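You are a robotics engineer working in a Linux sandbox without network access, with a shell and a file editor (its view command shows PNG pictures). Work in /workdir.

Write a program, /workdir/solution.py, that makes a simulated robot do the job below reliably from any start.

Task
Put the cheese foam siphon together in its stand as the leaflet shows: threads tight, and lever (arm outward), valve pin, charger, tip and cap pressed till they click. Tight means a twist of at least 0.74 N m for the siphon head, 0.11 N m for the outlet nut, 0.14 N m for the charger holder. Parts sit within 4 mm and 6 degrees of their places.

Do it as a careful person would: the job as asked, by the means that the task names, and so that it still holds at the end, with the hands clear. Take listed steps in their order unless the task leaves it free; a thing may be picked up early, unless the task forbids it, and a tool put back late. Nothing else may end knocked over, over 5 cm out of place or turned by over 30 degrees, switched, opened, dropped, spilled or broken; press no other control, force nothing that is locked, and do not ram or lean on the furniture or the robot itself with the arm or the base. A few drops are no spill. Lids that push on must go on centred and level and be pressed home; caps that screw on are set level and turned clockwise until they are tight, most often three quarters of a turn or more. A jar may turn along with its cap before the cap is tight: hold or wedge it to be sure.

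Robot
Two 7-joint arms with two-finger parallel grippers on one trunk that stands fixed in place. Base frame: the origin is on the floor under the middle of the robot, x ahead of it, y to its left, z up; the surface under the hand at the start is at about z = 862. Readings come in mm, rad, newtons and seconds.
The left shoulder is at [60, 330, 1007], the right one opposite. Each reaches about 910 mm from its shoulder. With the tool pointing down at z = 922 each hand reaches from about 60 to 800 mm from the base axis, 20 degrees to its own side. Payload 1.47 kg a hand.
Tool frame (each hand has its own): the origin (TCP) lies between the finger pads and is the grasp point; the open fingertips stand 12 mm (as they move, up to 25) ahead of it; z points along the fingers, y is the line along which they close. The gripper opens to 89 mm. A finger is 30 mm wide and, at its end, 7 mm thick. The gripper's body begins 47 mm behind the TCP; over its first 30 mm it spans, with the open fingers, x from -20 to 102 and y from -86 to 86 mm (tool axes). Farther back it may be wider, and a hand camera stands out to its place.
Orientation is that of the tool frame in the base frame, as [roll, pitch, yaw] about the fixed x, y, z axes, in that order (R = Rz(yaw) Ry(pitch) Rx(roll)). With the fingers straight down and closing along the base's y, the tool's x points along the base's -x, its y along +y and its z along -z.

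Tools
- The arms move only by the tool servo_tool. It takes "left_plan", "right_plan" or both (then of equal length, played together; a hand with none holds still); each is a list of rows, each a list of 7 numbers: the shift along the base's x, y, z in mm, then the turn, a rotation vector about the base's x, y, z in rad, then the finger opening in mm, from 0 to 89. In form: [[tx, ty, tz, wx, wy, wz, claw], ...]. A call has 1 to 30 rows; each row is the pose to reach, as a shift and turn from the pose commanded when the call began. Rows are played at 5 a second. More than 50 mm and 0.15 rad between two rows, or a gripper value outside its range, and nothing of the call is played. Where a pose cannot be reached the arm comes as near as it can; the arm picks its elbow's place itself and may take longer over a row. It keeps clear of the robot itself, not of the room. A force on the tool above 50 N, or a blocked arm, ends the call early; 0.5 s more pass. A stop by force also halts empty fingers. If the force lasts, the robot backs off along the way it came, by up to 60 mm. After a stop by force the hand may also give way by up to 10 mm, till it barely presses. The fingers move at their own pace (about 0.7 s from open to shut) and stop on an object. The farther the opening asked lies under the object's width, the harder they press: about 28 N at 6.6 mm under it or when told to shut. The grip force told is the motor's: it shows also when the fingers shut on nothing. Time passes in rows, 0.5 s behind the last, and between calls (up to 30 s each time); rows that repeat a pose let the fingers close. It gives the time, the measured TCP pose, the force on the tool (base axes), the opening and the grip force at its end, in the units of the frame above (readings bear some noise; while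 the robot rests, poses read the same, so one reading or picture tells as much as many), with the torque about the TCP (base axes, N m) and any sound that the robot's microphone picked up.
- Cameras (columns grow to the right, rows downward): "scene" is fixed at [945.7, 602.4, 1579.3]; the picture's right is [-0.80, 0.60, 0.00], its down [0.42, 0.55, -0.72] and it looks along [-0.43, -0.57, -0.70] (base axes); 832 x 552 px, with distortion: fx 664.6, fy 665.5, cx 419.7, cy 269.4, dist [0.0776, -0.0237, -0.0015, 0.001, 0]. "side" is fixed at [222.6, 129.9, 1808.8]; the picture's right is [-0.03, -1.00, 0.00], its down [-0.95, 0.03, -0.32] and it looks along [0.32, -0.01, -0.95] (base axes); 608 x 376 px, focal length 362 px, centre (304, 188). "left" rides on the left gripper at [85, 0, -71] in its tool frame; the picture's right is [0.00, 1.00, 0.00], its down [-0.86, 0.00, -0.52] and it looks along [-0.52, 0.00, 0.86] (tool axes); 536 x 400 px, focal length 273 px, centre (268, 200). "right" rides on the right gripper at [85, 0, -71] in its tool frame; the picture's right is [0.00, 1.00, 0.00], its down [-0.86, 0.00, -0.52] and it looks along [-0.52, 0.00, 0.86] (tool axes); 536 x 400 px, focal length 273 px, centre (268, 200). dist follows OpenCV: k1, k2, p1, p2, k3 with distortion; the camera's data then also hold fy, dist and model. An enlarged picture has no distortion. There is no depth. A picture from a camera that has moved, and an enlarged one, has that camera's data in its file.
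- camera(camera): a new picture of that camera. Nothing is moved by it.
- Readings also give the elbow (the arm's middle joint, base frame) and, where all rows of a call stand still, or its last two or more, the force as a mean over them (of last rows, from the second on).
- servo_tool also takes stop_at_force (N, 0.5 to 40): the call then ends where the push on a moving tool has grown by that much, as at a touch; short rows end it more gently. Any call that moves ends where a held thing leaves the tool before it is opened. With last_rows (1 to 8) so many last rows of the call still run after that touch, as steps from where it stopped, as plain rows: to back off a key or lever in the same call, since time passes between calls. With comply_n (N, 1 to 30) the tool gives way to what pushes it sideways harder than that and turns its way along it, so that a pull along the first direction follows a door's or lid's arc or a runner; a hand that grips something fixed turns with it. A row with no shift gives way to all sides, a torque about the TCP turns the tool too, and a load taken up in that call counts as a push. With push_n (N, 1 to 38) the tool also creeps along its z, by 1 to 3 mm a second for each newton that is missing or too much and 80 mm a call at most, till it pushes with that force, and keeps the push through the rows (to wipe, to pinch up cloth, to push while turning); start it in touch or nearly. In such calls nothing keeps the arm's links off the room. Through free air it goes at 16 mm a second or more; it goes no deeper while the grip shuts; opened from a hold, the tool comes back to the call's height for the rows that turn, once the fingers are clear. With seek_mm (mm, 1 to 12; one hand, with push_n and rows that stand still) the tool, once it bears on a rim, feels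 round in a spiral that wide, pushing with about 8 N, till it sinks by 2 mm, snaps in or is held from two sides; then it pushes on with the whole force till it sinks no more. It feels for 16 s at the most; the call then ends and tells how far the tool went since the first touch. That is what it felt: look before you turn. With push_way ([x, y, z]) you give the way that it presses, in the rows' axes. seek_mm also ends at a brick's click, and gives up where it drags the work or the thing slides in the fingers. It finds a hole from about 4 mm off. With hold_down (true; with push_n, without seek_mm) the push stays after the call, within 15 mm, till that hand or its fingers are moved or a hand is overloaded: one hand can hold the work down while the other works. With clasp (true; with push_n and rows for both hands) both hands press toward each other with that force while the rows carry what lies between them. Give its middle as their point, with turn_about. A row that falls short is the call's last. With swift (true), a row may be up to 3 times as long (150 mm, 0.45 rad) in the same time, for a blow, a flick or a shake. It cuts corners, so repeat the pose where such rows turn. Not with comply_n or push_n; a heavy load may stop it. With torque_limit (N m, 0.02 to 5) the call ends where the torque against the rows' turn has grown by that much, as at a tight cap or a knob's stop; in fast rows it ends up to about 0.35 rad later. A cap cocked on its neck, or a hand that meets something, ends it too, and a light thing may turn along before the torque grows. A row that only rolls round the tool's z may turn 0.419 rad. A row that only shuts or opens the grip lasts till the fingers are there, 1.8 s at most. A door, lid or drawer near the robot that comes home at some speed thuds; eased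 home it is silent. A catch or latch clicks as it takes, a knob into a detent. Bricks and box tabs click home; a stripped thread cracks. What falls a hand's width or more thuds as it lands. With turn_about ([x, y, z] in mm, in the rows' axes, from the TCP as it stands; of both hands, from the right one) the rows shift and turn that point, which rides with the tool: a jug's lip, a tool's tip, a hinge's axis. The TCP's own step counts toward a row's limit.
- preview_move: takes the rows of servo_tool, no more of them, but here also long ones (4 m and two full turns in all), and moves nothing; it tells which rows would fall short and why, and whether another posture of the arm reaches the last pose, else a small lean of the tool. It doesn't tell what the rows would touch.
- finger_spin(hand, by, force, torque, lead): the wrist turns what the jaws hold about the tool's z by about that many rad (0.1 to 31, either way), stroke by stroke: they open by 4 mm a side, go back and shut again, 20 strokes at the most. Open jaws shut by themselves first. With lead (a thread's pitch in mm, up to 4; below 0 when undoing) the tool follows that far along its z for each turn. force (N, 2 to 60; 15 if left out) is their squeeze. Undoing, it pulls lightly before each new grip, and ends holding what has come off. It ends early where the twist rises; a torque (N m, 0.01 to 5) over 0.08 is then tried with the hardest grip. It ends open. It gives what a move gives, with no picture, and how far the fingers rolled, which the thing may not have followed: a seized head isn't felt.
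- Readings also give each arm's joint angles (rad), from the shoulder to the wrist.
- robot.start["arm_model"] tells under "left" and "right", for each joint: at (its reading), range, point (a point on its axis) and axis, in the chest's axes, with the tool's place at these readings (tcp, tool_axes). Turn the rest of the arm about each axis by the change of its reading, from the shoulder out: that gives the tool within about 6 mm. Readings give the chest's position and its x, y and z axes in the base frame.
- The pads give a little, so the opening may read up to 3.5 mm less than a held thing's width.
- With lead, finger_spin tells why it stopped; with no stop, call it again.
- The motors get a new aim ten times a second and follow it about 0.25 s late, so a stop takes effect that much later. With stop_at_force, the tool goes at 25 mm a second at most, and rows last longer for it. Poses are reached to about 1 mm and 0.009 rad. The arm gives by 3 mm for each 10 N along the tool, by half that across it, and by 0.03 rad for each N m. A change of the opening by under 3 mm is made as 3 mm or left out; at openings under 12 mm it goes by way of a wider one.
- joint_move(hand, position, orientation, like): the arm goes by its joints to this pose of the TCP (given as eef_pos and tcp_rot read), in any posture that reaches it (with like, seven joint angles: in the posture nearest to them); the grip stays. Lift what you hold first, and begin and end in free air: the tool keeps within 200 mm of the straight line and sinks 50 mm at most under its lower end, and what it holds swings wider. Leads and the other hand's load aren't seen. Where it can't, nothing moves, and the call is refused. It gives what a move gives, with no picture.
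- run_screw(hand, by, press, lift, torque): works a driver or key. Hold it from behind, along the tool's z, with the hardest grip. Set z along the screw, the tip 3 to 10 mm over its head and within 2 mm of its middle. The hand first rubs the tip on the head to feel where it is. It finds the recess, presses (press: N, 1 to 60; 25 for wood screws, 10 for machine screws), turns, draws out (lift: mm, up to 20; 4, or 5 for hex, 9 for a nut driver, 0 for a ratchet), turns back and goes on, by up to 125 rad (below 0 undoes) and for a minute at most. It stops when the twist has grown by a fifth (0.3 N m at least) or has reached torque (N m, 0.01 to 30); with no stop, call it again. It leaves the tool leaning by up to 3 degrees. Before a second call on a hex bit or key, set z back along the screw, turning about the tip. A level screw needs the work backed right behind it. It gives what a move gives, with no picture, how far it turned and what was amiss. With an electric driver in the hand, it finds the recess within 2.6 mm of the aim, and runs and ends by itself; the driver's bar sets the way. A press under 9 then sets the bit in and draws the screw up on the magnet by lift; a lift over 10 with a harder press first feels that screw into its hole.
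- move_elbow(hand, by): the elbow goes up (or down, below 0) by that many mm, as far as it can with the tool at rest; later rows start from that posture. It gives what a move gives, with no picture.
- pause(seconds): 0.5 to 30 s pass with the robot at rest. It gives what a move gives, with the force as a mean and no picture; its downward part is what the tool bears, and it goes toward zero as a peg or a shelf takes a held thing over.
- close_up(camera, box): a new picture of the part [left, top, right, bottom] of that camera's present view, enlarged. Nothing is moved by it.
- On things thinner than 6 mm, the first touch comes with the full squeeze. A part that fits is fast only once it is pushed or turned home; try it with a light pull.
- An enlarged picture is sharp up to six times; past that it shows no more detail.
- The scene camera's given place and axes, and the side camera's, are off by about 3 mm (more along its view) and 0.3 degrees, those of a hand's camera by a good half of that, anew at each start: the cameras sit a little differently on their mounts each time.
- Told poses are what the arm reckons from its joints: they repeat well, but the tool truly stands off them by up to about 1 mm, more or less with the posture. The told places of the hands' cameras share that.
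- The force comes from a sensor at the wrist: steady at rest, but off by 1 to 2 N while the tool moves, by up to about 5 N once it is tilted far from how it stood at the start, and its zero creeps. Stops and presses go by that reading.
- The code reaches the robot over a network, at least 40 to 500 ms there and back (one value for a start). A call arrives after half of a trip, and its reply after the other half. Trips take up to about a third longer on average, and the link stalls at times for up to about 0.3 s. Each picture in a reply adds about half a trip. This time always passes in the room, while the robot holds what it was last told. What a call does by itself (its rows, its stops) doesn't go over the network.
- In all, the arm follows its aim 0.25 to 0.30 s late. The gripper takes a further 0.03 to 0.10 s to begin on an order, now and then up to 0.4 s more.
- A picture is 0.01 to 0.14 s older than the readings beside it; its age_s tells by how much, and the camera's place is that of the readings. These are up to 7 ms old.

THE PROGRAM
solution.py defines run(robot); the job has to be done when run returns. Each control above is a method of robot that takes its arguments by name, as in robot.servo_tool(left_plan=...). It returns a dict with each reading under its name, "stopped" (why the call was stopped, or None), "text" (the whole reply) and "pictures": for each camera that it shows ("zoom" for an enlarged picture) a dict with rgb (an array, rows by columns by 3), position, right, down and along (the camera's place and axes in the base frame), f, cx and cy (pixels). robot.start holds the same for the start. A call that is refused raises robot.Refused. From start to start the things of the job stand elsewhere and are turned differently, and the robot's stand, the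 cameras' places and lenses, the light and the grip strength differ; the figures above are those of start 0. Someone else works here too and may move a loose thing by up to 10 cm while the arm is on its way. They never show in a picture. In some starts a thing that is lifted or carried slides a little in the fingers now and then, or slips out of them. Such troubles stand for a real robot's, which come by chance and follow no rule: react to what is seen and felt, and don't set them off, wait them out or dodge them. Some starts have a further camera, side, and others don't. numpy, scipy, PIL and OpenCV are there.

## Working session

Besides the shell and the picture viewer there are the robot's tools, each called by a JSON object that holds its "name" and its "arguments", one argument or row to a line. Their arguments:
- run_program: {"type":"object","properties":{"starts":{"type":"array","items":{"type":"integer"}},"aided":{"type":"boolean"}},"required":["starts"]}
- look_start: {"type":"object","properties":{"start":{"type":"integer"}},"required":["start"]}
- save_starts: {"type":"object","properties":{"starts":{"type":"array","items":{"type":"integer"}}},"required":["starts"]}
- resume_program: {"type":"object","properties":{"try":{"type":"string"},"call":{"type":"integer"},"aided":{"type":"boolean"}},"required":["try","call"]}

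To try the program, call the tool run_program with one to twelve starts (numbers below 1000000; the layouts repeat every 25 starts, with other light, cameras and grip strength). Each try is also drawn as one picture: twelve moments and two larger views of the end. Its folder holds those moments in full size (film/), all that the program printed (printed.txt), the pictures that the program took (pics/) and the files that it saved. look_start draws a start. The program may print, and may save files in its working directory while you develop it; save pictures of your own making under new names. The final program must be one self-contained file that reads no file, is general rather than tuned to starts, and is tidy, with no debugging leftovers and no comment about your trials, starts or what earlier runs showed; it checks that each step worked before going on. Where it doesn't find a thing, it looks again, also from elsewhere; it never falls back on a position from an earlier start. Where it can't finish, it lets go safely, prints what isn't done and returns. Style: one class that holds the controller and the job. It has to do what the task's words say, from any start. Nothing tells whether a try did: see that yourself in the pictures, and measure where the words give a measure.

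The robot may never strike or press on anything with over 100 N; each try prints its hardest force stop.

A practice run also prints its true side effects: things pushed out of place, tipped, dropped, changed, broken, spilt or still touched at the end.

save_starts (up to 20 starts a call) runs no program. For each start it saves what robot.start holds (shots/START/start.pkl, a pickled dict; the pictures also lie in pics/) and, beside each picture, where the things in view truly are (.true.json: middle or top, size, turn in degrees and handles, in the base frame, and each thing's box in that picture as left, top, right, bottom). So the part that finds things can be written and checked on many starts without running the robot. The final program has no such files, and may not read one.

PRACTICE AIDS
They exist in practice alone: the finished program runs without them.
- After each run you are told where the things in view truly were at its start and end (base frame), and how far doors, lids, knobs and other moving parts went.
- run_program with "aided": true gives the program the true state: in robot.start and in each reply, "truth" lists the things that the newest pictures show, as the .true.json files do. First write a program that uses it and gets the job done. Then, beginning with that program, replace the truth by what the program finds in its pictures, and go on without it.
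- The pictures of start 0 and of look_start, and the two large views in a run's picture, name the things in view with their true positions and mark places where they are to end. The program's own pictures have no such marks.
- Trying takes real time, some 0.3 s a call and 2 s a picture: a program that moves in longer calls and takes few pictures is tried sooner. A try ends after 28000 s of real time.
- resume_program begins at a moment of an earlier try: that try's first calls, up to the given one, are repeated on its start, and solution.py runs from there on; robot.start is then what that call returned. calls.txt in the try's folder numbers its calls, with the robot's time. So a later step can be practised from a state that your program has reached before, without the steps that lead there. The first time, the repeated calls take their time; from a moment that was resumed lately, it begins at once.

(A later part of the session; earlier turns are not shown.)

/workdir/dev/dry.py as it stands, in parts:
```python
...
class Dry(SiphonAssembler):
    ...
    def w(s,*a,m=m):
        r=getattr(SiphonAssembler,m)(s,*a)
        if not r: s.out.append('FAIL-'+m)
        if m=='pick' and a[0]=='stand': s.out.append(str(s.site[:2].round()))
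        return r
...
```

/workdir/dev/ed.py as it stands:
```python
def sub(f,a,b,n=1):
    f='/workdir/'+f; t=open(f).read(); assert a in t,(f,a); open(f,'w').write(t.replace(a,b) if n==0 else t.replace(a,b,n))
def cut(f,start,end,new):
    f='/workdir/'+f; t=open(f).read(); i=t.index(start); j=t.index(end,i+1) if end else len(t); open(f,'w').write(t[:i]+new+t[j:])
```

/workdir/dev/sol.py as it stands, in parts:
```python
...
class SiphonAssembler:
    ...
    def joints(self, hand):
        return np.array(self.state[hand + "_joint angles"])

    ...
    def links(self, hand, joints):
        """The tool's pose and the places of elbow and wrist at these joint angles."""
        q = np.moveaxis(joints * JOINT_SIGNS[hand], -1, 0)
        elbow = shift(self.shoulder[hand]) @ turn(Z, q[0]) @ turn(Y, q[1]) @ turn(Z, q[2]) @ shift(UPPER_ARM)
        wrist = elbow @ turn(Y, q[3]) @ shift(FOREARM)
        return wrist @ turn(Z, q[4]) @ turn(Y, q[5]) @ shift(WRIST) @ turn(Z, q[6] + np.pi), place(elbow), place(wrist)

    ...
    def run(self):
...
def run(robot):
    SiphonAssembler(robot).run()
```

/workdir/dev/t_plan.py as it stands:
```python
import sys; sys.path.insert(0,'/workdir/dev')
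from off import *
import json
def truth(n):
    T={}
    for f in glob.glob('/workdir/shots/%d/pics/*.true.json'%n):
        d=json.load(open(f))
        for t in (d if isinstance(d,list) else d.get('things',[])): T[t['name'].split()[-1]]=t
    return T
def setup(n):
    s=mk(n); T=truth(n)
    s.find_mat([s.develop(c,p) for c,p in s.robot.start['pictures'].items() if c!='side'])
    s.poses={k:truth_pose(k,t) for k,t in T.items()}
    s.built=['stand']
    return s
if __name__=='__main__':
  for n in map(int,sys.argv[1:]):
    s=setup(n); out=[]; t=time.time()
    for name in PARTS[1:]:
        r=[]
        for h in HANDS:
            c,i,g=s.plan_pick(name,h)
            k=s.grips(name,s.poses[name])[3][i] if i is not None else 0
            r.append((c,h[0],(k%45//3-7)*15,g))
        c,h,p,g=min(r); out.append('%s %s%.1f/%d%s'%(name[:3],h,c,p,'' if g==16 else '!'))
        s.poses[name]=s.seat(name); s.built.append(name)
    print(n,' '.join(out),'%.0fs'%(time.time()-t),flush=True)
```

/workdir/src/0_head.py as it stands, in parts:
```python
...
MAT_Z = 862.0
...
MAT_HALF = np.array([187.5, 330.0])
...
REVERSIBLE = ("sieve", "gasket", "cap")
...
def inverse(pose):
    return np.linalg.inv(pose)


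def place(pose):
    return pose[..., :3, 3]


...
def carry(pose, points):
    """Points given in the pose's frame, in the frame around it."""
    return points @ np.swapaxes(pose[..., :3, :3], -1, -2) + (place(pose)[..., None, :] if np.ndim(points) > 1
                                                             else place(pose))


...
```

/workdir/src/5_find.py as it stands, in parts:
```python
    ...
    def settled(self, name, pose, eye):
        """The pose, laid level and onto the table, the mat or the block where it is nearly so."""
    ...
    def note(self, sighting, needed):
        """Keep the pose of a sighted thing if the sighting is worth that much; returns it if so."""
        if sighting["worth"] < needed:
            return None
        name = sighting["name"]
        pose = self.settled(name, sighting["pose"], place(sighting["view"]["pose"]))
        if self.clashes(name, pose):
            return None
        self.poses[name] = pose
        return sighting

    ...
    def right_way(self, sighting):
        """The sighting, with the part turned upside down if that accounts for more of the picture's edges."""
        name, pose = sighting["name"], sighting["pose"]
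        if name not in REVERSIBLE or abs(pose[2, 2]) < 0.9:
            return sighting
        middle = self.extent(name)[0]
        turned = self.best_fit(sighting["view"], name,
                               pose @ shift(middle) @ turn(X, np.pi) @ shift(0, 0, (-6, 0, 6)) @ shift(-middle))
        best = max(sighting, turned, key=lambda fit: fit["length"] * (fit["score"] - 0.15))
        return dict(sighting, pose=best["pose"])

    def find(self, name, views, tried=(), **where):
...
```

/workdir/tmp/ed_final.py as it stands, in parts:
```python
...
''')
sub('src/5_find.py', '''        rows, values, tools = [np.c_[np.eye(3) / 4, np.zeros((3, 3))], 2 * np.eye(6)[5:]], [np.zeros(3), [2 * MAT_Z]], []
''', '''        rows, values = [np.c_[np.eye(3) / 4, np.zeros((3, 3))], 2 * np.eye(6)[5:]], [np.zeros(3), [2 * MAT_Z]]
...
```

```bash
cd /workdir; cat dev/hook.py dev/mk dev/e7.py dev/probe2.py; cat src/3_see.py; sed -n 175,195p runs/041_start239/calls.txt | cut -c1-160
```

```text
import time, pickle, traceback, sys
np.set_printoptions(precision=2,suppress=True,linewidth=170)
def truth_pose(n,t):
    c=np.array(t['centre'],float); a=np.radians(t['yaw']); H=t['size'][2]
    if n=='leaflet': return shift(c[0],c[1],850)@turn(Z,a+np.pi/2)@shift(-95.5,0,0)@turn(Y,LEAFLET_LEAN)
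    if t['tilt']<30 and n!='lever': return shift(c-H/2*Z)@turn(Z,a)
    if n=='lever': return shift(c)@turn(Z,a-np.radians(22.5)+np.pi)@turn(X,-np.pi/2)@shift(-12.7,0,5)
    a+={'nut':-np.pi/2,'pin':-np.pi/2,'charger':np.pi}.get(n,0)
    return shift(c)@turn(Z,a)@turn(Y,np.pi/2)@shift(0,0,-H/2)
class Dev(SiphonAssembler):
    verbose=False
    def __init__(s,robot):
        s.truth={}; s.snaps={}; s.n=0; s.calls=0; s.tag=''; s.t0=time.time(); s.tcall=0
        super().__init__(robot); s.jot(robot.start)
    def jot(s,r):
        for t in r.get('truth') or []:
            n=t['name'].split()[-1]; o=s.truth.get(n); s.truth[n]=t
            if o and n in getattr(s,'poses',{}) and size(np.subtract(o['centre'],t['centre']))>6 and size(s.middle(n)-t['centre'])>7: print('   MOVED',n,o['centre'],t['centre'],'tilt',t['tilt'],'call',s.calls)
    def tr(s,*names):
        for n in names:
            t=s.truth.get(n)
            if t: print('      truth',n,t['centre'],'yaw',t['yaw'],'tilt',t['tilt'],t['foot_top_z'])
    def snap(s):
        d={k:v for k,v in s.__dict__.items() if k not in('robot','state','cache','lenses','snaps')}
        d['lenses']={c:dict(p,rgb=p['rgb'].shape) for c,p in s.lenses.items()}
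        d['state']={k:v for k,v in s.state.items() if k.startswith(HANDS)}
        s.snaps[s.calls]=pickle.dumps(d)
    @classmethod
    def resumed(c,robot):
        import base64,zlib
        s=c.__new__(c); s.__dict__.update(pickle.loads(zlib.decompress(base64.b64decode(SNAP))))
        for p in s.lenses.values(): p['rgb']=np.zeros(p['rgb'],np.uint8)
        s.robot=robot; s.state=dict(robot.start); s.cache={}; s.snaps={}; s.t0=time.time(); s.tcall=0; s.jot(robot.start)
        return s
    def peek(s,*names):
        s.command('camera',camera='scene'); s.tr(*names)
    def measure(s,name,pose,spread,views):
        p=SEATS[name][0]; b=s.poses[p]; s.sc=[]; q,score=super().measure(name,pose,spread,views); sc=np.reshape(s.sc,(-1,2))[-len(views):]
        print('   measure',name,[v['id'] for v in views],'score %.2f'%np.sort(sc,0)[-2:].mean(0).min(),'part moved',s.middle(name,q)-s.middle(name,pose),twist(pose,q),'siphon moved',place(s.poses[p]-b),twist(b,s.poses[p])[2:],'offset',*s.offset(name,q),s.err(name,q),s.err(p,s.poses[p]),*sc.T)
        return q,score
    sc=[]
    def sight(s,*a):
        g=super().sight(*a); s.sc=s.sc[-20:]+[g['score']]; return g
    def gather(s,hand,name,*a):
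        s.tag='set'+name; return super().gather(hand,name,*a)
    def command(s,control,**k):
        s.snap(); t=time.time(); s.calls+=1
        try: r=super().command(control,**k)
        except s.robot.Refused as e:
            print('#%d REFUSED'%s.calls,control,k.get('hand'),np.array(k.get('position',0)),e); s.calls-=1; raise
        s.jot(r); s.tcall+=time.time()-t
        if control in('camera','close_up'):
            if 'heard' in r['text']: print('#%d'%s.calls,control,re.findall('heard.*',r['text']))
            return r
        h=k.get('hand') or ('left' if 'left_plan' in k else 'right')
        extra=[l[:230] for l in r['text'].split('\n') if not l.startswith(('clock','chest','left_','right_','left joints allow','right joints allow'))]
        f=sys._getframe(1); who=[]
        while f and len(who)<3:
            if f.f_code.co_name not in('nudge','slide','swing','<genexpr>','reach','command','wrapper'): who.append(f.f_code.co_name)
            f=f.f_back
        o={a:(round(b,2) if isinstance(b,float) else b) for a,b in k.items() if not a.endswith('plan') and a not in('like','position','orientation','hand','push_way','turn_about')}
        if control=='joint_move':
            d=abs(s.joints(h)-k['like']).max()
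            print('#%d t%.0f %s %s jm'%(s.calls,r['clock'],'<'.join(who[:2]),h[0]),np.array(k['position']).round(),'q',s.joints(h).round(1),'DEV %.2f'%d if d>0.25 else '',*extra)
        else:
            F=lambda v,d=1:','.join('%g'%(round(float(x),d)+0) for x in v)
            row=k[h+'_plan'][-1] if control=='servo_tool' else None
            print('#%d t%.0f %s %s'%(s.calls,r['clock'],'<'.join(who[:2]),h[0]),'%s r%.2f c%.0f'%(F(row[:3]),size(np.array(row[3:6])),row[6]) if row else control,*['%s=%s'%(a[:4],b) for a,b in o.items()],'->',F(r[h+'_eef_pos']),'F',F(r[h+'_contact_force']),'M',F(r[h+'_ft_torque'],2),'w%g g%.0f'%(r[h+'_gripper_width'],r[h+'_grasp_force']),'(%.0fs)'%(time.time()-t),*[e.replace('the force on the tool changed by as much as was asked','touch').replace("; the commanded pose now lies on the row's line, as far along as the tool got",'') for e in extra])
        return r
    def develop(s,camera,picture):
        v=super().develop(camera,picture); s.n+=1; v['id']=s.n
        d=dict(v,truth=dict(s.truth),poses=dict(s.poses),held=dict(s.held),mat=s.mat,built=list(s.built),mount_error=dict(s.mount_error),mat_colour=dict(s.mat_colour))
        d['rgb']=cv2.imencode('.png',v['rgb'])[1]
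        pickle.dump(d,open('v%03d_%s_%s.pkl'%(s.n,camera,s.tag),'wb'))
        return v
    def err(s,n,pose):
        t=s.truth.get(n)
        if not t: return ''
        c=carry(pose,np.array([12.3,0,-5.3]) if n=='lever' else np.array([0,0,162.]) if n=='leaflet' else t['size'][2]/2*Z)
        return 'err %s tilt %.0f/%d'%((c-t['centre']).round(1),np.degrees(np.arccos(np.clip(pose[2,2],-1,1))),t['tilt'])
    def note(s,g,n):
        ok=super().note(g,n)
        if 'pose' not in g: print('   NOT seen',g); return ok
        print('   seen' if ok else '   NOT seen',g['name'],'v%s'%g.get('view',{}).get('id'),'worth %.2f score %.2f shown %.2f'%(g['worth'],g['score'],g['shown']),s.middle(g['name'],g['pose']).round(1),s.err(g['name'],g['pose']))
        return ok
    def close_look(s,c,n,p):
        s.tag=n; return super().close_look(c,n,p)
    def scan(s,c):
        s.tag='scan'; return super().scan(c)
for _m in 'work move_stand point_lever install relay put_down fetch pick line_up lower set_in screw press sits hunt calibrate turn_siphon examine plan_pick steady crown'.split():
    def wrapper(s,*a,_m=_m):
        if _m in('install','relay'): print('=====' if _m=='install' else '~~~~~',a[0],'call',s.calls,'real %.0f'%(time.time()-s.t0))
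        n=a[0] if a and isinstance(a[0],str) else ''
        if n in HANDS and s.held[n]: n=s.held[n][0]
        try: r=getattr(SiphonAssembler,_m)(s,*a)
        except Exception:
            if _m=='work': traceback.print_exc(file=sys.stdout)
            raise
        if _m=='work': return
        if _m!='plan_pick' or sys._getframe(1).f_code.co_name!='put_down': print('  >',_m,n,bool(r) if isinstance(r,dict) else r,'FAILED' if not r else '',s.mount_error[n] if _m=='calibrate' else '')
        if _m in('lower','sits','press','put_down'): s.peek(n)
        return r
    setattr(Dev,_m,wrapper)
def finish(s):
    s.snap(); pickle.dump(s.snaps,open('snaps.pkl','wb'))
    import resource; print('real %.0f s, in calls %.0f s, cpu %.0f s, pictures %d, %d MB'%(time.time()-s.t0,s.tcall,time.process_time(),s.n,resource.getrusage(0).ru_maxrss/1000)); print(' '*2400)
#!/bin/bash
# mk [experiment [run call]]: build solution.py (with dev hooks if an experiment is named; with the saved state of run at call)
cd /workdir; cat src/*.py > dev/sol.py
if [ -n "$1" ]; then cat dev/sol.py dev/hook.py dev/$1.py > solution.py; else cp dev/sol.py solution.py; fi
if [ -n "$2" ]; then python3 -c "
import pickle,base64,zlib
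print('SNAP=%r'%base64.b64encode(zlib.compress(pickle.load(open('runs/$2/snaps.pkl','rb'))[$3])))" >> solution.py; fi
cat dev/sol.py dev/hook.py > dev/soldev.py
python3 -m py_compile solution.py && date
def run(robot):
    s=Dev.resumed(robot) if 'SNAP' in globals() else Dev(robot)
    try:
        if s.done:
            s.done+=itertools.takewhile(s.install,PARTS[len(s.done):]); s.withdraw(); print(s.done)
        else: s.run()
        s.peek(*PARTS)
    except Exception: traceback.print_exc(file=sys.stdout)
    finish(s)
def run(robot):
    s=robot.start
    print([l[:200] for l in s.get('text','').split('\n') if not l.startswith(('chest','right_','left joints','right joints','left_joint'))])
    def tr():
        r=robot.camera(camera='left'); r2=robot.camera(camera='scene')
        print([(t['centre'],t['size'],t['tilt'],t['foot_top_z']) for t in r['truth']+r2['truth'] if 'gasket' in t['name']][:1])
    tr()
    for i in range(6):
        r=robot.servo_tool(left_plan=[[0,0,10,0,0,0,28]])
        print(r['left_eef_pos'],r['left_gripper_width'],r['left_grasp_force'],r['stopped'],[l for l in r['text'].split('\n') if 'heard' in l]); tr()
    # ------------------------------------------------------------------ pictures

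    @staticmethod
    def camera_pose(picture):
        pose = shift(picture["position"])
        pose[:3, :3] = np.c_[picture["right"], picture["down"], picture["along"]]
        return pose

    def develop(self, camera, picture):
        """Make a view of a picture: its undistorted colours, its true pose and where the hands stood."""
        rgb, pose = picture["rgb"], self.camera_pose(picture)
        focal, centre = picture["f"], np.array([picture["cx"], picture["cy"]]) - 0.5
        if "dist" in picture:
            ideal = np.array([[focal, 0, centre[0]], [0, focal, centre[1]], [0, 0, 1]])
            real = ideal.copy()
            real[1, 1] = picture.get("fy", focal)
            rgb = cv2.undistort(rgb, real, np.array(picture["dist"], float), None, ideal)
        if camera in HANDS:
            pose = shift(self.tool(camera)[:3, :3] @ self.mount_error[camera]) @ pose
        return {"camera": camera, "rgb": rgb, "pose": pose, "focal": focal, "centre": centre,
                "hands": {hand: self.stance(hand) for hand in HANDS}}

    def shoot(self, camera, point=None, radius=None):
        """A new view from the camera: its whole picture, or enlarged round a point."""
        if point is None:
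            return self.develop(camera, self.command("camera", camera=camera)["pictures"][camera])
        lens = self.lenses[camera]
        pose = self.tool(camera) @ self.mount[camera] if camera in HANDS else self.camera_pose(lens)
        local = carry(inverse(pose), point)
        whole = np.array(lens["rgb"].shape[1::-1])
        half = whole * np.clip(lens["f"] * radius * size(local) / local[2] ** 2 / whole[1], 1 / 12, 0.49)
        middle = np.clip(lens["f"] * local[:2] / local[2] + (lens["cx"], lens["cy"]), half, whole - half)
        box = [int(round(v)) for v in np.r_[middle - half, middle + half]]
        return self.develop(camera, self.command("close_up", camera=camera, box=box)["pictures"]["zoom"])

    def scan(self, camera):
        """A new view of the camera's whole picture, twice as fine."""
        height, width = (count // 2 for count in self.lenses[camera]["rgb"].shape[:2])
        tiles = [[self.command("close_up", camera=camera, box=[x, y, x + width, y + height])["pictures"]["zoom"]
                  for x in (0, width)] for y in (0, height)]
        rgb = np.vstack([np.hstack([tile["rgb"] for tile in row]) for row in tiles])
        view = self.develop(camera, dict(tiles[0][0], rgb=rgb))
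        if camera not in self.mat_colour:
            spots = self.mat_spots(6, -15)
            colours = self.sample(rgb, self.project(view, spots[self.in_sight(view, spots)])[None])
            self.mat_colour[camera] = np.median(colours[0], 0).astype(np.float32)
        return view

    def mat_spots(self, step, beyond):
        """Points all over the mat, and so far beyond its edge."""
        x, y = grid(*(np.arange(-half, half, step) for half in MAT_HALF + beyond))
        spots = carry(self.mat, np.c_[x, y, 0 * x])
        return np.c_[spots[:, :2], self.floor(spots)]

    @staticmethod
    def project(view, points):
        local = (points - place(view["pose"])) @ view["pose"][:3, :3]
        return view["focal"] * local[..., :2] / np.maximum(local[..., 2:], 1) + view["centre"]

    @staticmethod
    def sample(image, pixels):
        return cv2.remap(image, pixels.astype(np.float32), None, cv2.INTER_LINEAR)

    def in_sight(self, view, points):
        """Whether the points lie inside the picture and are not hidden by a hand or an arm."""
        pixels = self.project(view, points)
        seen = ((pixels > 2) & (pixels < np.array(view["rgb"].shape[1::-1]) - 3)).all(-1)
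        for hand, stance in view["hands"].items():
            seen &= ~self.hand_cut(points, place(view["pose"]), stance, hand == view["camera"])
        return seen

    def stance(self, hand):
        return self.tool(hand), self.opening(hand), np.c_[self.arm_balls(hand, self.joints(hand))[1:]]

    def hand_cut(self, points, eye, stance, fingers_only=False):
        """Whether the line from each point to the eye passes through a hand or its arm."""
        tool, opening, arm = stance
        boxes = hand_boxes(opening)[:4 if fingers_only else None]
        cut = [boxes_cut(carry(inverse(tool), points) * mirror, carry(inverse(tool), eye) * mirror, boxes)
               for mirror in ((1, 1, 1), (1, -1, 1))]
        return np.any(cut if fingers_only else cut + [self.balls_cut(points, eye, arm)], 0)

    @staticmethod
    def balls_cut(points, eye, balls):
        """Whether the line from each point to the eye passes through one of the balls."""
        middles = balls[:, :3] - eye
        along = unit(points - eye) @ middles.T
        return ((dot(middles, middles) - along ** 2 < balls[:, 3] ** 2) & (along > 0)
                & (along < size(points - eye)[:, None])).any(1)

    def aim(self, hand, point, azimuth, elevation, distance, roll, rise):
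        """Tool poses whose camera sees the point from that side, by rise above the picture's middle."""
        eyes = point + np.asarray(distance)[..., None] * heading(azimuth, elevation)
        return (shift(eyes) @ turn(Z, azimuth + np.pi / 2) @ turn(X, -np.pi / 2 - elevation) @ turn(Z, roll)
                @ turn(X, -rise) @ inverse(self.mount[hand]))

    def find_mat(self, views):
        """Lay the mat's rectangle over what is green in the views; its x points away from the robot."""
        step, count = 4.0, 300
        x, y = np.meshgrid(np.arange(count) * step, (np.arange(count) - count / 2) * step)
        points = np.stack([x, y, np.full_like(x, MAT_Z)], -1)
        votes = np.zeros(x.shape, np.float32)
        for view in views:
            shade = np.log(cv2.GaussianBlur(view["rgb"], (0, 0), 1.5).astype(np.float32) + 12)
            green = shade @ np.float32([-0.5, 1, -0.5])
            green = self.sample(((green > 0.05) & (green < 0.3)).astype(np.float32), self.project(view, points))
            votes += (green - 0.35) * self.in_sight(view, points.reshape(-1, 3)).reshape(x.shape)
        best, sides = [], tuple(int(v) | 1 for v in 2 * MAT_HALF / step)
        for degrees in range(-90, 90):
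            spin = cv2.getRotationMatrix2D((count / 2, count / 2), degrees, 1)
            cover = cv2.blur(cv2.warpAffine(votes, spin, (count, count)), sides)
            _, score, _, spot = cv2.minMaxLoc(cover)
            best.append((score, degrees, *(cv2.invertAffineTransform(spin) @ (*spot, 1))))
        score, degrees, column, row = max(best)
        self.mat = shift(column * step, (row - count / 2) * step, MAT_Z) @ turn(Z, np.radians(degrees))
        return score > 0.3

    def overlook(self, hand, point, height=380):
        """Hold the hand's camera high over the point; tells whether it got there."""
        azimuth, elevation, roll, rise = grid(circle(12), (1.55, 1.35, 1.15, 0.95), circle(12), (0.05, 0.2))
        self.set_jaws(hand, 89)
        return self.reach(hand, self.aim(hand, point, azimuth, elevation, height, roll, rise),
                          5 * (1.55 - elevation) + 2 * rise, room=20) is not None

175 345.6 s joint_move
176 347.1 s joint_move
177 347.2 s close_up
178 350.3 s servo_tool
179 352.1 s servo_tool
180 353.4 s servo_tool
181 355.2 s servo_tool
182 357.2 s servo_tool
183 358.4 s servo_tool
184 359.8 s servo_tool
185 361.1 s servo_tool
186 363.0 s joint_move
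187 363.2 s close_up
188 365.4 s joint_move
189 365.6 s close_up
190 365.9 s close_up
191 366.1 s close_up
192 366.4 s close_up
193 368.1 s joint_move
194 370.4 s joint_move
195 370.6 s close_up
```

```bash
cd /workdir; cat dev/seq.py; ls runs/041_start238 | head; head -c 1500 runs/041_start238/printed.txt; cat dev/audit.py; cat dev/auditall
```

```text
import glob,json,numpy as np,os,sys
r,a,b=sys.argv[1],int(sys.argv[2]),int(sys.argv[3])
fs=iter(sorted(glob.glob('/workdir/runs/%s/pics/*_zoom.json'%r),key=lambda f:int(os.path.basename(f).split('_')[0]))); out=[]; last=None
for l in open('/workdir/runs/%s/calls.txt'%r):
    c=l.split(); n=int(c[0]); f=next(fs,None) if c[3]=='close_up' else None
    if not a<=n<=b: continue
    if f:
        j=json.load(open(f)); p=np.array(j['position'])
        d=np.array(j['along'])+np.array(j['right'])*(268-j['cx'])/j['f']+np.array(j['down'])*(200-j['cy'])/j['f']; q=p+d*(870-p[2])/d[2]
        if last is None or abs(p-last).max()>1: out.append('\n#%d %ds cam(%d,%d,%d)'%(n,float(c[1]),*p))
        last=p; out.append('.' if j['f']<560 else ' p%s>(%d,%d) '%(os.path.basename(f).split('_')[0],*q[:2]))
    else: out.append({'servo_tool':'S','joint_move':'J'}.get(c[3],c[3])+('!' if len(c)>4 else ''))
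print(''.join(out))
calls.txt
film
film.png
pics
printed.txt
solution.py
The head is tight at 0.99 N m.
The lever is pressed home, with a click.
The pin is pressed home, with a click.
The nut is tight at 0.20 N m.
The charger is pressed home, with a click.
The holder is tight at 0.24 N m.
The tip has slipped from the fingers.
Not fitted: tip, cap
"""dry run with an audit of all servo moves against the model; N = layout + 25*seed (seed>0: random head yaw, one moved part)"""
import sys; sys.path.insert(0,'/workdir/dev')
from dry import *
import io, contextlib
class Audit(Dry):
    def __init__(s,n):
        super().__init__(n%25); s.rng=np.random.default_rng(n); s.seed=n//25; s.last=None; s.seen=set(); s.turned=False
    def hunt(s,names,ruled_out=()):
        if ruled_out: return False
        r=super().hunt(names)
        if s.seed and len(names)>1:
            for name in s.rng.choice(PARTS[1:],2,replace=False):
                old=s.poses.pop(name); s.poses[name]=old
                for _ in range(50):
                    p=shift(s.rng.uniform(20,100)*heading(s.rng.uniform(0,7)))@displaced(old,s.extent(name)[0],np.r_[0,0,0,0,0,s.rng.uniform(-1,1)])
                    p=shift((MAT_Z-s.bottom(name,p))*Z)@p; b=s.balls_at(name,p)
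                    o=np.concatenate([s.balls_at(k,q) for k,q in s.poses.items() if k!=name])
                    if s.mat_margin(b[:,:3]).min()>10 and (cdist(b[:,:2],o[:,:2])-b[:,3:]-o[:,3]).min()>12: s.poses[name]=s.T[name]=p; break
        return r
    def read_turn(s,*a):
        if s.seed and not s.turned: s.poses['head']=s.poses['head']@turn(Z,s.rng.uniform(0,7)); s.turned=True
        return True
    def park(s,hand,insist=True):
        if sys._getframe(1).f_code.co_name=='set_jaws': s.out.append('jaws(%s %s)'%(sys._getframe(2).f_code.co_name,s.built[-1:][0][:3] if s.built else ''))
        return super().park(hand,insist)
    def command(s,c,**k):
        if c!='servo_tool': return Dry.command(s,c,**k)
        h='left' if 'left_plan' in k else 'right'; t0=s.tool(h); w0=s.opening(h); q0=s.joints(h)
        f=sys._getframe(2)
        while f.f_code.co_name in('slide','steer','roll'): f=f.f_back
        who=f.f_code.co_name; name=f.f_locals.get('name'); L=f.f_locals
        s.caller=f; r=Dry.command(s,c,**k); w1=s.opening(h); row=np.array(k[h+'_plan'][-1][:6])
        if who=='let_go' and name is None: ok={'bottle'} if f.f_back.f_code.co_name=='screw' else {'lever'}
        else: ok={'steady':{'bottle'},'point_lever':{'lever'},'turn_siphon':{'head'},'screw':{name},'set_jaws':set()}.get(who,{name})
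        for share in np.linspace(0,1,7)[1:]:
            t=displaced(t0,np.zeros(3),row*share)[None]; w=w0+share*(w1-w0)
            things={k:s.balls_at(k,p) for k,p in s.poses.items()}
            keep=s.poses; s.poses={}; things['other']=s.obstacles(h); s.poses=keep
            for thing,b in things.items():
                if size(b[:,:3]-place(t[0])).min()>260 or (name,thing) in(('gasket','gasket'),('gasket','sieve')) or who=='turn_siphon' and thing in PARTS[:5] or (name,thing)==('pin','head') and who in('set_in','let_go'): continue
                g=s.hand_clearance(t,w,b)[0]
                if g<(-1.5-4*(who=='set_in') if thing not in ok else -5) and g<s.hand_clearance(t,w,np.array([[0,0,0,1.]]))[0]-1e-6 and (who,name,thing) not in s.seen:
                    s.seen.add((who,name,thing)); s.out.append('HIT(%s %s>%s %.0f)'%(who,name,thing,g))
                if s.held[h] and thing not in s.built and thing!='other':
                    a=s.balls_at(s.held[h][0],t[0]@s.held[h][1]); g=(cdist(a[:,:3],b[:,:3])-a[:,3:]-b[:,3]).min()
                    if g<-2 and ('load',who,name,thing) not in s.seen: s.seen.add(('load',who,name,thing)); s.out.append('LOAD(%s %s>%s %.0f)'%(who,name,thing,g))
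        g=s.arm_clearance(h,s.joints(h)[None],s.obstacles(h))[0]
        if g<-8 and ('arm',who,name) not in s.seen: s.seen.add(('arm',who,name)); s.out.append('ARM(%s %s %.0f)'%(who,name,g))
        return r
for n in map(int,sys.argv[1:]*(__name__=='__main__')):
    s=Audit(n); t=time.time(); buf=io.StringIO()
    try:
        with contextlib.redirect_stdout(buf): s.run()
    except Exception: traceback.print_exc(-1,file=sys.stdout)
    print(n,' '.join(s.out),*[l for l in buf.getvalue().split('\n') if l and not l.startswith('The ')],'c',s.calls,flush=True)
#!/bin/bash
cd /workdir; cat src/*.py dev/hook.py > dev/soldev.py; export OMP_NUM_THREADS=1 OPENBLAS_NUM_THREADS=1
echo "$@" | xargs -n1 -P2 python3 dev/audit.py > tmp/audit.txt 2>&1
sed 's/| [a-z]* [lr][0-4]\.[0-9]\/[-0-9]* /./g' tmp/audit.txt | cut -c1-520
```

```bash
cd /workdir; n=$(wc -l < runs/041_start238/calls.txt); echo $n; python3 dev/seq.py 041_start238 620 720 | cut -c1-200 | head -40; ls runs/041_start238/film; cat dev/dry.py | head -70
```

```text
816

#620 1027s cam(493,-131,1241) p670>(497,45)  p671>(508,16)  p672>(408,27) 
#623 1028s cam(474,198,1241) p673>(505,-2) 
#624 1028s cam(493,-131,1241) p674>(506,3) JJ
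#627 1032s cam(706,269,1084) p677>(708,266) J
#629 1036s cam(523,73,1092) p679>(497,30) J
#631 1039s cam(529,51,1102) p681>(502,6) J
#633 1041s cam(587,268,1182)....J
#638 1043s cam(591,-189,1181).... p692>(493,-19)  p693>(503,35)  p694>(506,2) 
#645 1046s cam(586,268,1182) p695>(444,97) 
#646 1046s cam(591,-191,1182) p696>(468,-32)  p697>(500,31) 
#648 1048s cam(586,268,1182) p698>(701,265) 
#649 1048s cam(591,-191,1182) p699>(709,-58)  p700>(734,-120) 
#651 1048s cam(586,268,1182) p701>(340,409)  p702>(338,446)  p703>(705,211) 
#654 1052s cam(591,-191,1182) p704>(419,-9)  p705>(507,19)  p706>(482,-27)  p707>(501,-7)  p708>(502,31)  p709>(493,-19) 
#660 1059s cam(586,268,1182) p710>(704,213)  p711>(701,265)  p712>(706,233)  p713>(717,97) 
#664 1060s cam(591,-191,1182) p714>(710,-59) 
#665 1060s cam(586,268,1182) p715>(709,179) JJJ
#669 1066s cam(743,-122,1085) p719>(742,-117) JJJ
#673 1073s cam(713,263,1086) p724>(708,266) J
#675 1076s cam(529,74,1092) p726>(504,30) J
#677 1078s cam(536,56,1102) p728>(509,11) J
#679 1082s cam(389,260,1182)....J
#684 1085s cam(391,-192,1181).... p739>(401,-12)  p740>(294,-21)  p741>(465,-49) 
#691 1088s cam(389,261,1182) p742>(496,50)  p743>(430,44)  p744>(483,60)  p745>(659,235)  p746>(291,383)  p747>(665,246)  p748>(674,258)  p749>(291,370) 
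#699 1091s cam(391,-192,1181) p750>(293,-391)  p751>(292,-25)  p752>(295,-23)  p753>(466,-50)  p754>(434,-31)  p755>(454,-43)  p756>(401,-12) 
#706 1101s cam(389,261,1182) p757>(288,386)  p758>(659,235)  p759>(673,257)  p760>(664,245)  p761>(292,375)  p762>(306,373) JJJJJJ
#718 1114s cam(371,-13,1092) p769>(414,11) JJ
00_0s.png
01_45s.png
02_96s.png
03_136s.png
04_224s.png
05_312s.png
06_388s.png
07_538s.png
08_744s.png
09_968s.png
10_1073s.png
11_1218s.png
"""kinematic dry run of the planning on true poses"""
import sys; sys.path.insert(0,'/workdir/dev')
from off import *
from t_plan import truth
class Dry(SiphonAssembler):
    def __init__(s,n):
        super().__init__(FakeRobot(n)); s.T={k:truth_pose(k,t) for k,t in truth(n).items()}; s.out=[]; s.calls=0; s.n=n
        if os.path.exists('/workdir/tmp/poses%d.pkl'%n): s.T.update(pickle.load(open('/workdir/tmp/poses%d.pkl'%n,'rb')))
    def setq(s,h,q):
        t=s.links(h,q)[0]; s.state[h+'_joint angles']=list(q); s.state[h+'_eef_pos']=list(place(t)); s.state[h+'_tcp_rot']=angles(t)
    def command(s,c,**k):
        s.calls+=1
        if c=='joint_move': s.setq(k['hand'],np.array(k['like']))
        elif c=='servo_tool':
            h='left' if 'left_plan' in k else 'right'; t0=s.tool(h); q=s.joints(h)
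            for row in k[h+'_plan'][::-1][::3][::-1]:
                goal=displaced(t0,np.zeros(3),np.array(row[:6]))
                for _ in range(8):
                    tools=s.links(h,q+np.r_[np.zeros((1,7)),1e-4*np.eye(7)])[0]
                    m=np.c_[(place(goal)-place(tools))/150,Rotation.from_matrix(goal[:3,:3]@tools[:,:3,:3].swapaxes(1,2)).as_rotvec()]
                    if size(m[0])<1e-4: break
                    J=(m[0]-m[1:])/1e-4; q=np.clip(q+J@np.linalg.solve(J.T@J+1e-3*np.eye(6),m[0]),*s.limits[h].T)
            s.setq(h,q); f=getattr(s,'caller',None) or sys._getframe(2)
            while f.f_code.co_name in('slide','steer'): f=f.f_back
            if size(place(s.tool(h)-goal))>2: s.out.append('SHORT(%s %.0f)'%(f.f_code.co_name,size(place(s.tool(h)-goal))))
            w=row[6]; g=0
            if f.f_code.co_name=='pick' and w in(0,28): w=SQUASHED.get(f.f_locals['name'],f.f_locals['width']); g=28
            elif f.f_code.co_name=='steady' and w==0: w=61; g=28
            elif s.held[h] : w=s.opening(h); g=28
            s.state[h+'_gripper_width']=w; s.state[h+'_grasp_force']=g
            s.clicks+='push_n' in k; s.state[h+'_contact_force']=[0,0,k.get('push_n',0)]
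        return {'stopped':None,'text':''}
    def find_mat(s,v): s.mat=pickle.load(open('/workdir/tmp/mats.pkl','rb'))[s.n]; return True
    def find_leaflet(s): s.poses['leaflet']=s.T.get('leaflet',s.mat@shift(237,0,-12)@turn(Y,.52))
    def hunt(s,names,ruled_out=()):
        for k in [k for k in names if k in s.T]: s.poses[k]=s.settled(k,s.T[k],place(s.T[k])+380*Z)
        return True
    def look_again(s,h,name,*a): return {'pose':s.poses[name]}
    def shoot(s,h,*a): return {'pose':s.tool(h)@s.mount[h]}
    def measure(s,name,pose,spread,views):
        if len(views)<2+(name not in s.built): s.out.append('VIEWS%d'%len(views))
        return pose,np.ones(2)
    def fit_turn(s,*a): return True
    def reach(s,hand,routes,costs=0.0,**o):
        r=super().reach(hand,routes,costs,**o)
        if r is None:
            k=s.rank(hand,routes,costs,**o); ob=s.obstacles(hand); f=sys._getframe(1).f_code.co_name
            s.out.append('<%s %s n%d c%s>'%(f,hand[0],len(k),s.clearance(hand,np.array([s.joints(hand)]+[q[2] for q in k[:1]]),ob).round()))
            d={k:v for k,v in s.__dict__.items() if k not in('robot','cache','lenses','caller','rng')}
            pickle.dump((d,hand,routes,costs,o),open('/workdir/tmp/fail%d_%s.pkl'%(s.n,f),'wb'))
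        return r
    def centre(s,*a): return True
    def likeness(s,*a): return [1]
    def sight(s,v,g,sp): return {'score':-size(twist(g['lever'],s.seat('lever'))) if 'lever' in g else 1}
    def read_turn(s,*a): return True
    def wind(s,h,name,stroke):
        if stroke!=STROKE: s.out.append('STROKE%.1f'%stroke)
        return True
    def plan_pick(s,name,onward):
        r=super().plan_pick(name,onward)
        if sys._getframe(1).f_code.co_name not in('put_down','in_the_way'):
            k=abs(s.grips(name,s.poses[name])[3][r[2]])-1 if r[1] else 57
            s.out.append('%s%s %s%.1f/%d%s'%('| ' if onward==s.ways_in else '~',name[:3],(r[1] or '-')[0],r[0],(k%120//5-11)*15+1000*(k//120),'' if r[3]==16 else '!'))
        return r
for m in 'move_stand point_lever pick put_down line_up steady crown press screw turn_siphon make_room'.split():
    def w(s,*a,m=m):
        r=getattr(SiphonAssembler,m)(s,*a)
        if not r: s.out.append('FAIL-'+m)
        if m=='pick' and a[0]=='stand': s.out.append(str(s.site[:2].round()))
        return r
```

View /workdir/start0/pics/000_side.png

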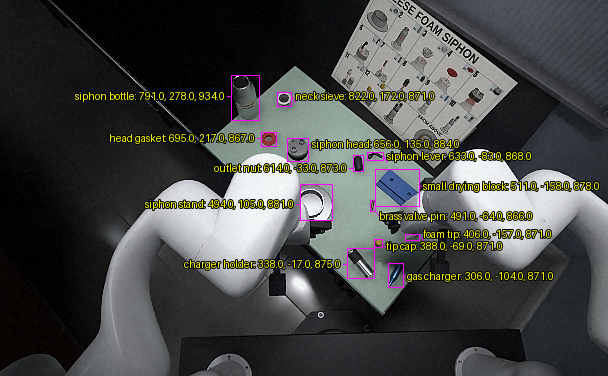

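```bash
cd /workdir; cat > tmp/e.py <<'E'
import sys; sys.path.insert(0,'dev')
from ed import sub
sub('src/5_find.py','''        pose = self.settled(name, sighting["pose"], place(sighting["view"]["pose"]))
''','''        pose = self.settled(name, self.right_way(sighting), place(sighting["view"]["pose"]))
''')
sub('src/5_find.py','''        """The sighting, with the part turned upside down if that accounts for more of the picture's edges."""
        name, pose = sighting["name"], sighting["pose"]
        if name not in REVERSIBLE or abs(pose[2, 2]) < 0.9:
            return sighting
''','''        """The sighted pose, or the one with the other end up if that accounts for more of the picture's edges."""
        name, pose = sighting["name"], sighting["pose"]
        if name not in REVERSIBLE or abs(pose[2, 2]) < 0.9:
            return pose
''')
sub('src/5_find.py','''        best = max(sighting, turned, key=lambda fit: fit["length"] * (fit["score"] - 0.15))
        return dict(sighting, pose=best["pose"])
''','''        return max(sighting, turned,
                   key=lambda fit: fit["length"] * (fit["score"] - 0.15) * (1 + 0.04 * fit["pose"][2, 2]))["pose"]
''')
E
python3 tmp/e.py; dev/mk
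cat > dev/expo.py <<'E'
"""how much carrying happens near the table's front edge"""
import sys; sys.path.insert(0,'/workdir/dev')
from audit import *
class Expo(Audit):
    def __init__(s,n): super().__init__(n); s.ex=[]
    def command(s,c,**k):
        if c=='joint_move' and s.held[k['hand']]:
            h=k['hand']; q0=s.joints(h); q1=np.array(k['like']); p=place(s.links(h,np.linspace(q0,q1,12))[0]@s.held[h][1])
            d=carry(inverse(s.mat),p)[:,0]+MAT_HALF[0]
            s.ex+=[(s.held[h][0],max(1.0,abs(q1-q0).max()*1.6)/12,a,b) for a,b in zip(d,p[:,2]-MAT_Z)]
        return Dry.command(s,c,**k)
for n in map(int,sys.argv[1:]):
    s=Expo(n); buf=io.StringIO()
    try:
        with contextlib.redirect_stdout(buf): s.run()
    except Exception: traceback.print_exc(-1,file=sys.stdout)
    nm=np.array([e[0] for e in s.ex]); w,d,z=np.array([e[1:] for e in s.ex]).T
    print(n,'site %.0f'%(carry(inverse(s.mat),s.site)[0]+MAT_HALF[0]),'T %.1f'%w.sum(),'<0 %.1f <40 %.1f <80 %.1f <120 %.1f'%tuple(w[d<m].sum() for m in(0,40,80,120)),'z %.0f'%np.average(z,weights=w),{k[:3]:int(d[nm==k].min()) for k in dict.fromkeys(nm) if d[nm==k].min()<60},'c',s.calls,'FAIL' if 'Not fitted' in buf.getvalue() else '',flush=True)
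E
export OMP_NUM_THREADS=1 OPENBLAS_NUM_THREADS=1; time (echo 0 1 2 3 4 5 7 8 9 10 11 13 | xargs -n1 -P2 python3 dev/expo.py 2>&1 | tee tmp/expo_a.txt)
```

```text
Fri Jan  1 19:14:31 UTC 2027
Traceback (most recent call last):
  File "/workdir/dev/expo.py", line 17, in <module>
    nm=np.array([e[0] for e in s.ex]); w,d,z=np.array([e[1:] for e in s.ex]).T
                                       ^^^^^
ValueError: not enough values to unpack (expected 3, got 0)
Traceback (most recent call last):
  File "/workdir/dev/expo.py", line 17, in <module>
    nm=np.array([e[0] for e in s.ex]); w,d,z=np.array([e[1:] for e in s.ex]).T
                                       ^^^^^
ValueError: not enough values to unpack (expected 3, got 0)
Traceback (most recent call last):
  File "/workdir/dev/expo.py", line 17, in <module>
    nm=np.array([e[0] for e in s.ex]); w,d,z=np.array([e[1:] for e in s.ex]).T
                                       ^^^^^
ValueError: not enough values to unpack (expected 3, got 0)
Traceback (most recent call last):
  File "/workdir/dev/expo.py", line 17, in <module>
    nm=np.array([e[0] for e in s.ex]); w,d,z=np.array([e[1:] for e in s.ex]).T
                                       ^^^^^
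ValueError: not enough values to unpack (expected 3, got 0)
Traceback (most recent call last):
  File "/workdir/dev/expo.py", line 17, in <module>
    nm=np.array([e[0] for e in s.ex]); w,d,z=np.array([e[1:] for e in s.ex]).T
                                       ^^^^^
ValueError: not enough values to unpack (expected 3, got 0)
Traceback (most recent call last):
  File "/workdir/dev/expo.py", line 17, in <module>
    nm=np.array([e[0] for e in s.ex]); w,d,z=np.array([e[1:] for e in s.ex]).T
                                       ^^^^^
ValueError: not enough values to unpack (expected 3, got 0)
Traceback (most recent call last):
  File "/workdir/dev/expo.py", line 17, in <module>
    nm=np.array([e[0] for e in s.ex]); w,d,z=np.array([e[1:] for e in s.ex]).T
                                       ^^^^^
ValueError: not enough values to unpack (expected 3, got 0)
Traceback (most recent call last):
  File "/workdir/dev/expo.py", line 17, in <module>
    nm=np.array([e[0] for e in s.ex]); w,d,z=np.array([e[1:] for e in s.ex]).T
                                       ^^^^^
ValueError: not enough values to unpack (expected 3, got 0)
Traceback (most recent call last):
  File "/workdir/dev/expo.py", line 17, in <module>
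    nm=np.array([e[0] for e in s.ex]); w,d,z=np.array([e[1:] for e in s.ex]).T
                                       ^^^^^
ValueError: not enough values to unpack (expected 3, got 0)
Traceback (most recent call last):
  File "/workdir/dev/expo.py", line 17, in <module>
    nm=np.array([e[0] for e in s.ex]); w,d,z=np.array([e[1:] for e in s.ex]).T
                                       ^^^^^
ValueError: not enough values to unpack (expected 3, got 0)
Traceback (most recent call last):
  File "/workdir/dev/expo.py", line 17, in <module>
    nm=np.array([e[0] for e in s.ex]); w,d,z=np.array([e[1:] for e in s.ex]).T
                                       ^^^^^
ValueError: not enough values to unpack (expected 3, got 0)
Traceback (most recent call last):
  File "/workdir/dev/expo.py", line 17, in <module>
    nm=np.array([e[0] for e in s.ex]); w,d,z=np.array([e[1:] for e in s.ex]).T
                                       ^^^^^
ValueError: not enough values to unpack (expected 3, got 0)
real	3m42.926s
user	6m59.192s
sys	0m19.970s
```

```bash
cd /workdir; cat > dev/expo.py <<'E'
"""how much carrying happens near the table's front edge"""
import sys; sys.path.insert(0,'/workdir/dev')
from dry import *
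import io, contextlib
class Expo(Dry):
    def __init__(s,n): super().__init__(n); s.ex=[]
    def hunt(s,names,ruled_out=()):
        return False if ruled_out else super().hunt(names)
    def setq(s,h,q1):
        if sys._getframe(1).f_locals.get('c')=='joint_move' and s.held[h]:
            q0=s.joints(h); p=place(s.links(h,np.linspace(q0,q1,12))[0]@s.held[h][1])
            d=carry(inverse(s.mat),p)[:,0]+MAT_HALF[0]
            s.ex+=[(s.held[h][0],max(1.0,abs(q1-q0).max()*1.6)/12,a,b) for a,b in zip(d,p[:,2]-MAT_Z)]
        super().setq(h,q1)
for n in map(int,sys.argv[1:]):
    s=Expo(n); buf=io.StringIO()
    try:
        with contextlib.redirect_stdout(buf): s.run()
    except Exception: traceback.print_exc(-1,file=sys.stdout)
    nm=np.array([e[0] for e in s.ex]); w,d,z=np.array([e[1:] for e in s.ex]).T
    print(n,'site %.0f'%(carry(inverse(s.mat),s.site)[0]+MAT_HALF[0]),'T %.1f'%w.sum(),'<0 %.1f <40 %.1f <80 %.1f <120 %.1f'%tuple(w[d<m].sum() for m in(0,40,80,120)),'z %.0f'%np.average(z,weights=w),{str(k[:3]):int(d[nm==k].min()) for k in dict.fromkeys(nm) if d[nm==k].min()<60},'c',s.calls,'FAIL' if 'Not fitted' in buf.getvalue() else '',flush=True)
E
export OMP_NUM_THREADS=1 OPENBLAS_NUM_THREADS=1; time (echo 0 1 2 3 4 5 7 8 9 10 11 13 | xargs -n1 -P2 python3 dev/expo.py 2>&1 | tee tmp/expo_a.txt | tail -20)
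```

```text
0 site 78 T 33.4 <0 0.0 <40 0.0 <80 7.0 <120 19.6 z 192 {'pin': 58, 'hol': 48} c 454 
1 site 180 T 36.6 <0 0.0 <40 0.0 <80 8.6 <120 17.2 z 185 {'gas': 54, 'pin': 50, 'nut': 45, 'cap': 40} c 489 
2 site 180 T 38.6 <0 0.0 <40 0.1 <80 7.3 <120 16.2 z 189 {'gas': 56, 'cha': 50, 'cap': 36} c 510 
3 site 110 T 32.0 <0 0.0 <40 0.0 <80 2.7 <120 12.4 z 178 {'pin': 46} c 450 
4 site 186 T 30.6 <0 0.0 <40 0.0 <80 4.4 <120 9.1 z 198 {'hea': 53, 'nut': 58} c 468 
5 site 160 T 32.7 <0 0.0 <40 0.2 <80 3.7 <120 12.2 z 202 {'sie': 25, 'pin': 52, 'cha': 52} c 506 
7 site 79 T 33.7 <0 0.0 <40 0.8 <80 9.2 <120 20.5 z 200 {'lev': 59, 'pin': 50, 'tip': 32} c 453 
8 site 60 T 36.1 <0 1.1 <40 5.9 <80 21.6 <120 27.1 z 189 {'cap': 54, 'bot': 59, 'sie': 44, 'gas': 59, 'hea': 59, 'lev': -11, 'pin': 53, 'nut': 25, 'tip': 29} c 513 
9 site 120 T 34.2 <0 0.0 <40 5.2 <80 15.0 <120 25.6 z 192 {'nut': 34, 'lev': 18, 'pin': 44, 'cha': 8, 'hol': 38} c 481 
10 site 168 T 39.9 <0 1.8 <40 11.4 <80 17.6 <120 23.0 z 204 {'gas': 57, 'lev': 0, 'nut': 18, 'hol': -13, 'tip': -14, 'cap': 11} c 488 
13 site 164 T 33.2 <0 0.6 <40 6.7 <80 13.7 <120 16.6 z 179 {'lev': -1, 'pin': -5, 'nut': 9, 'cha': 34, 'tip': 23} c 440 
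11 site 160 T 35.6 <0 0.2 <40 1.3 <80 5.3 <120 13.4 z 192 {'bot': 41, 'sie': 36, 'gas': 44, 'pin': -3, 'tip': 56} c 513 
real	7m42.502s
user	14m44.422s
sys	0m26.029s
```

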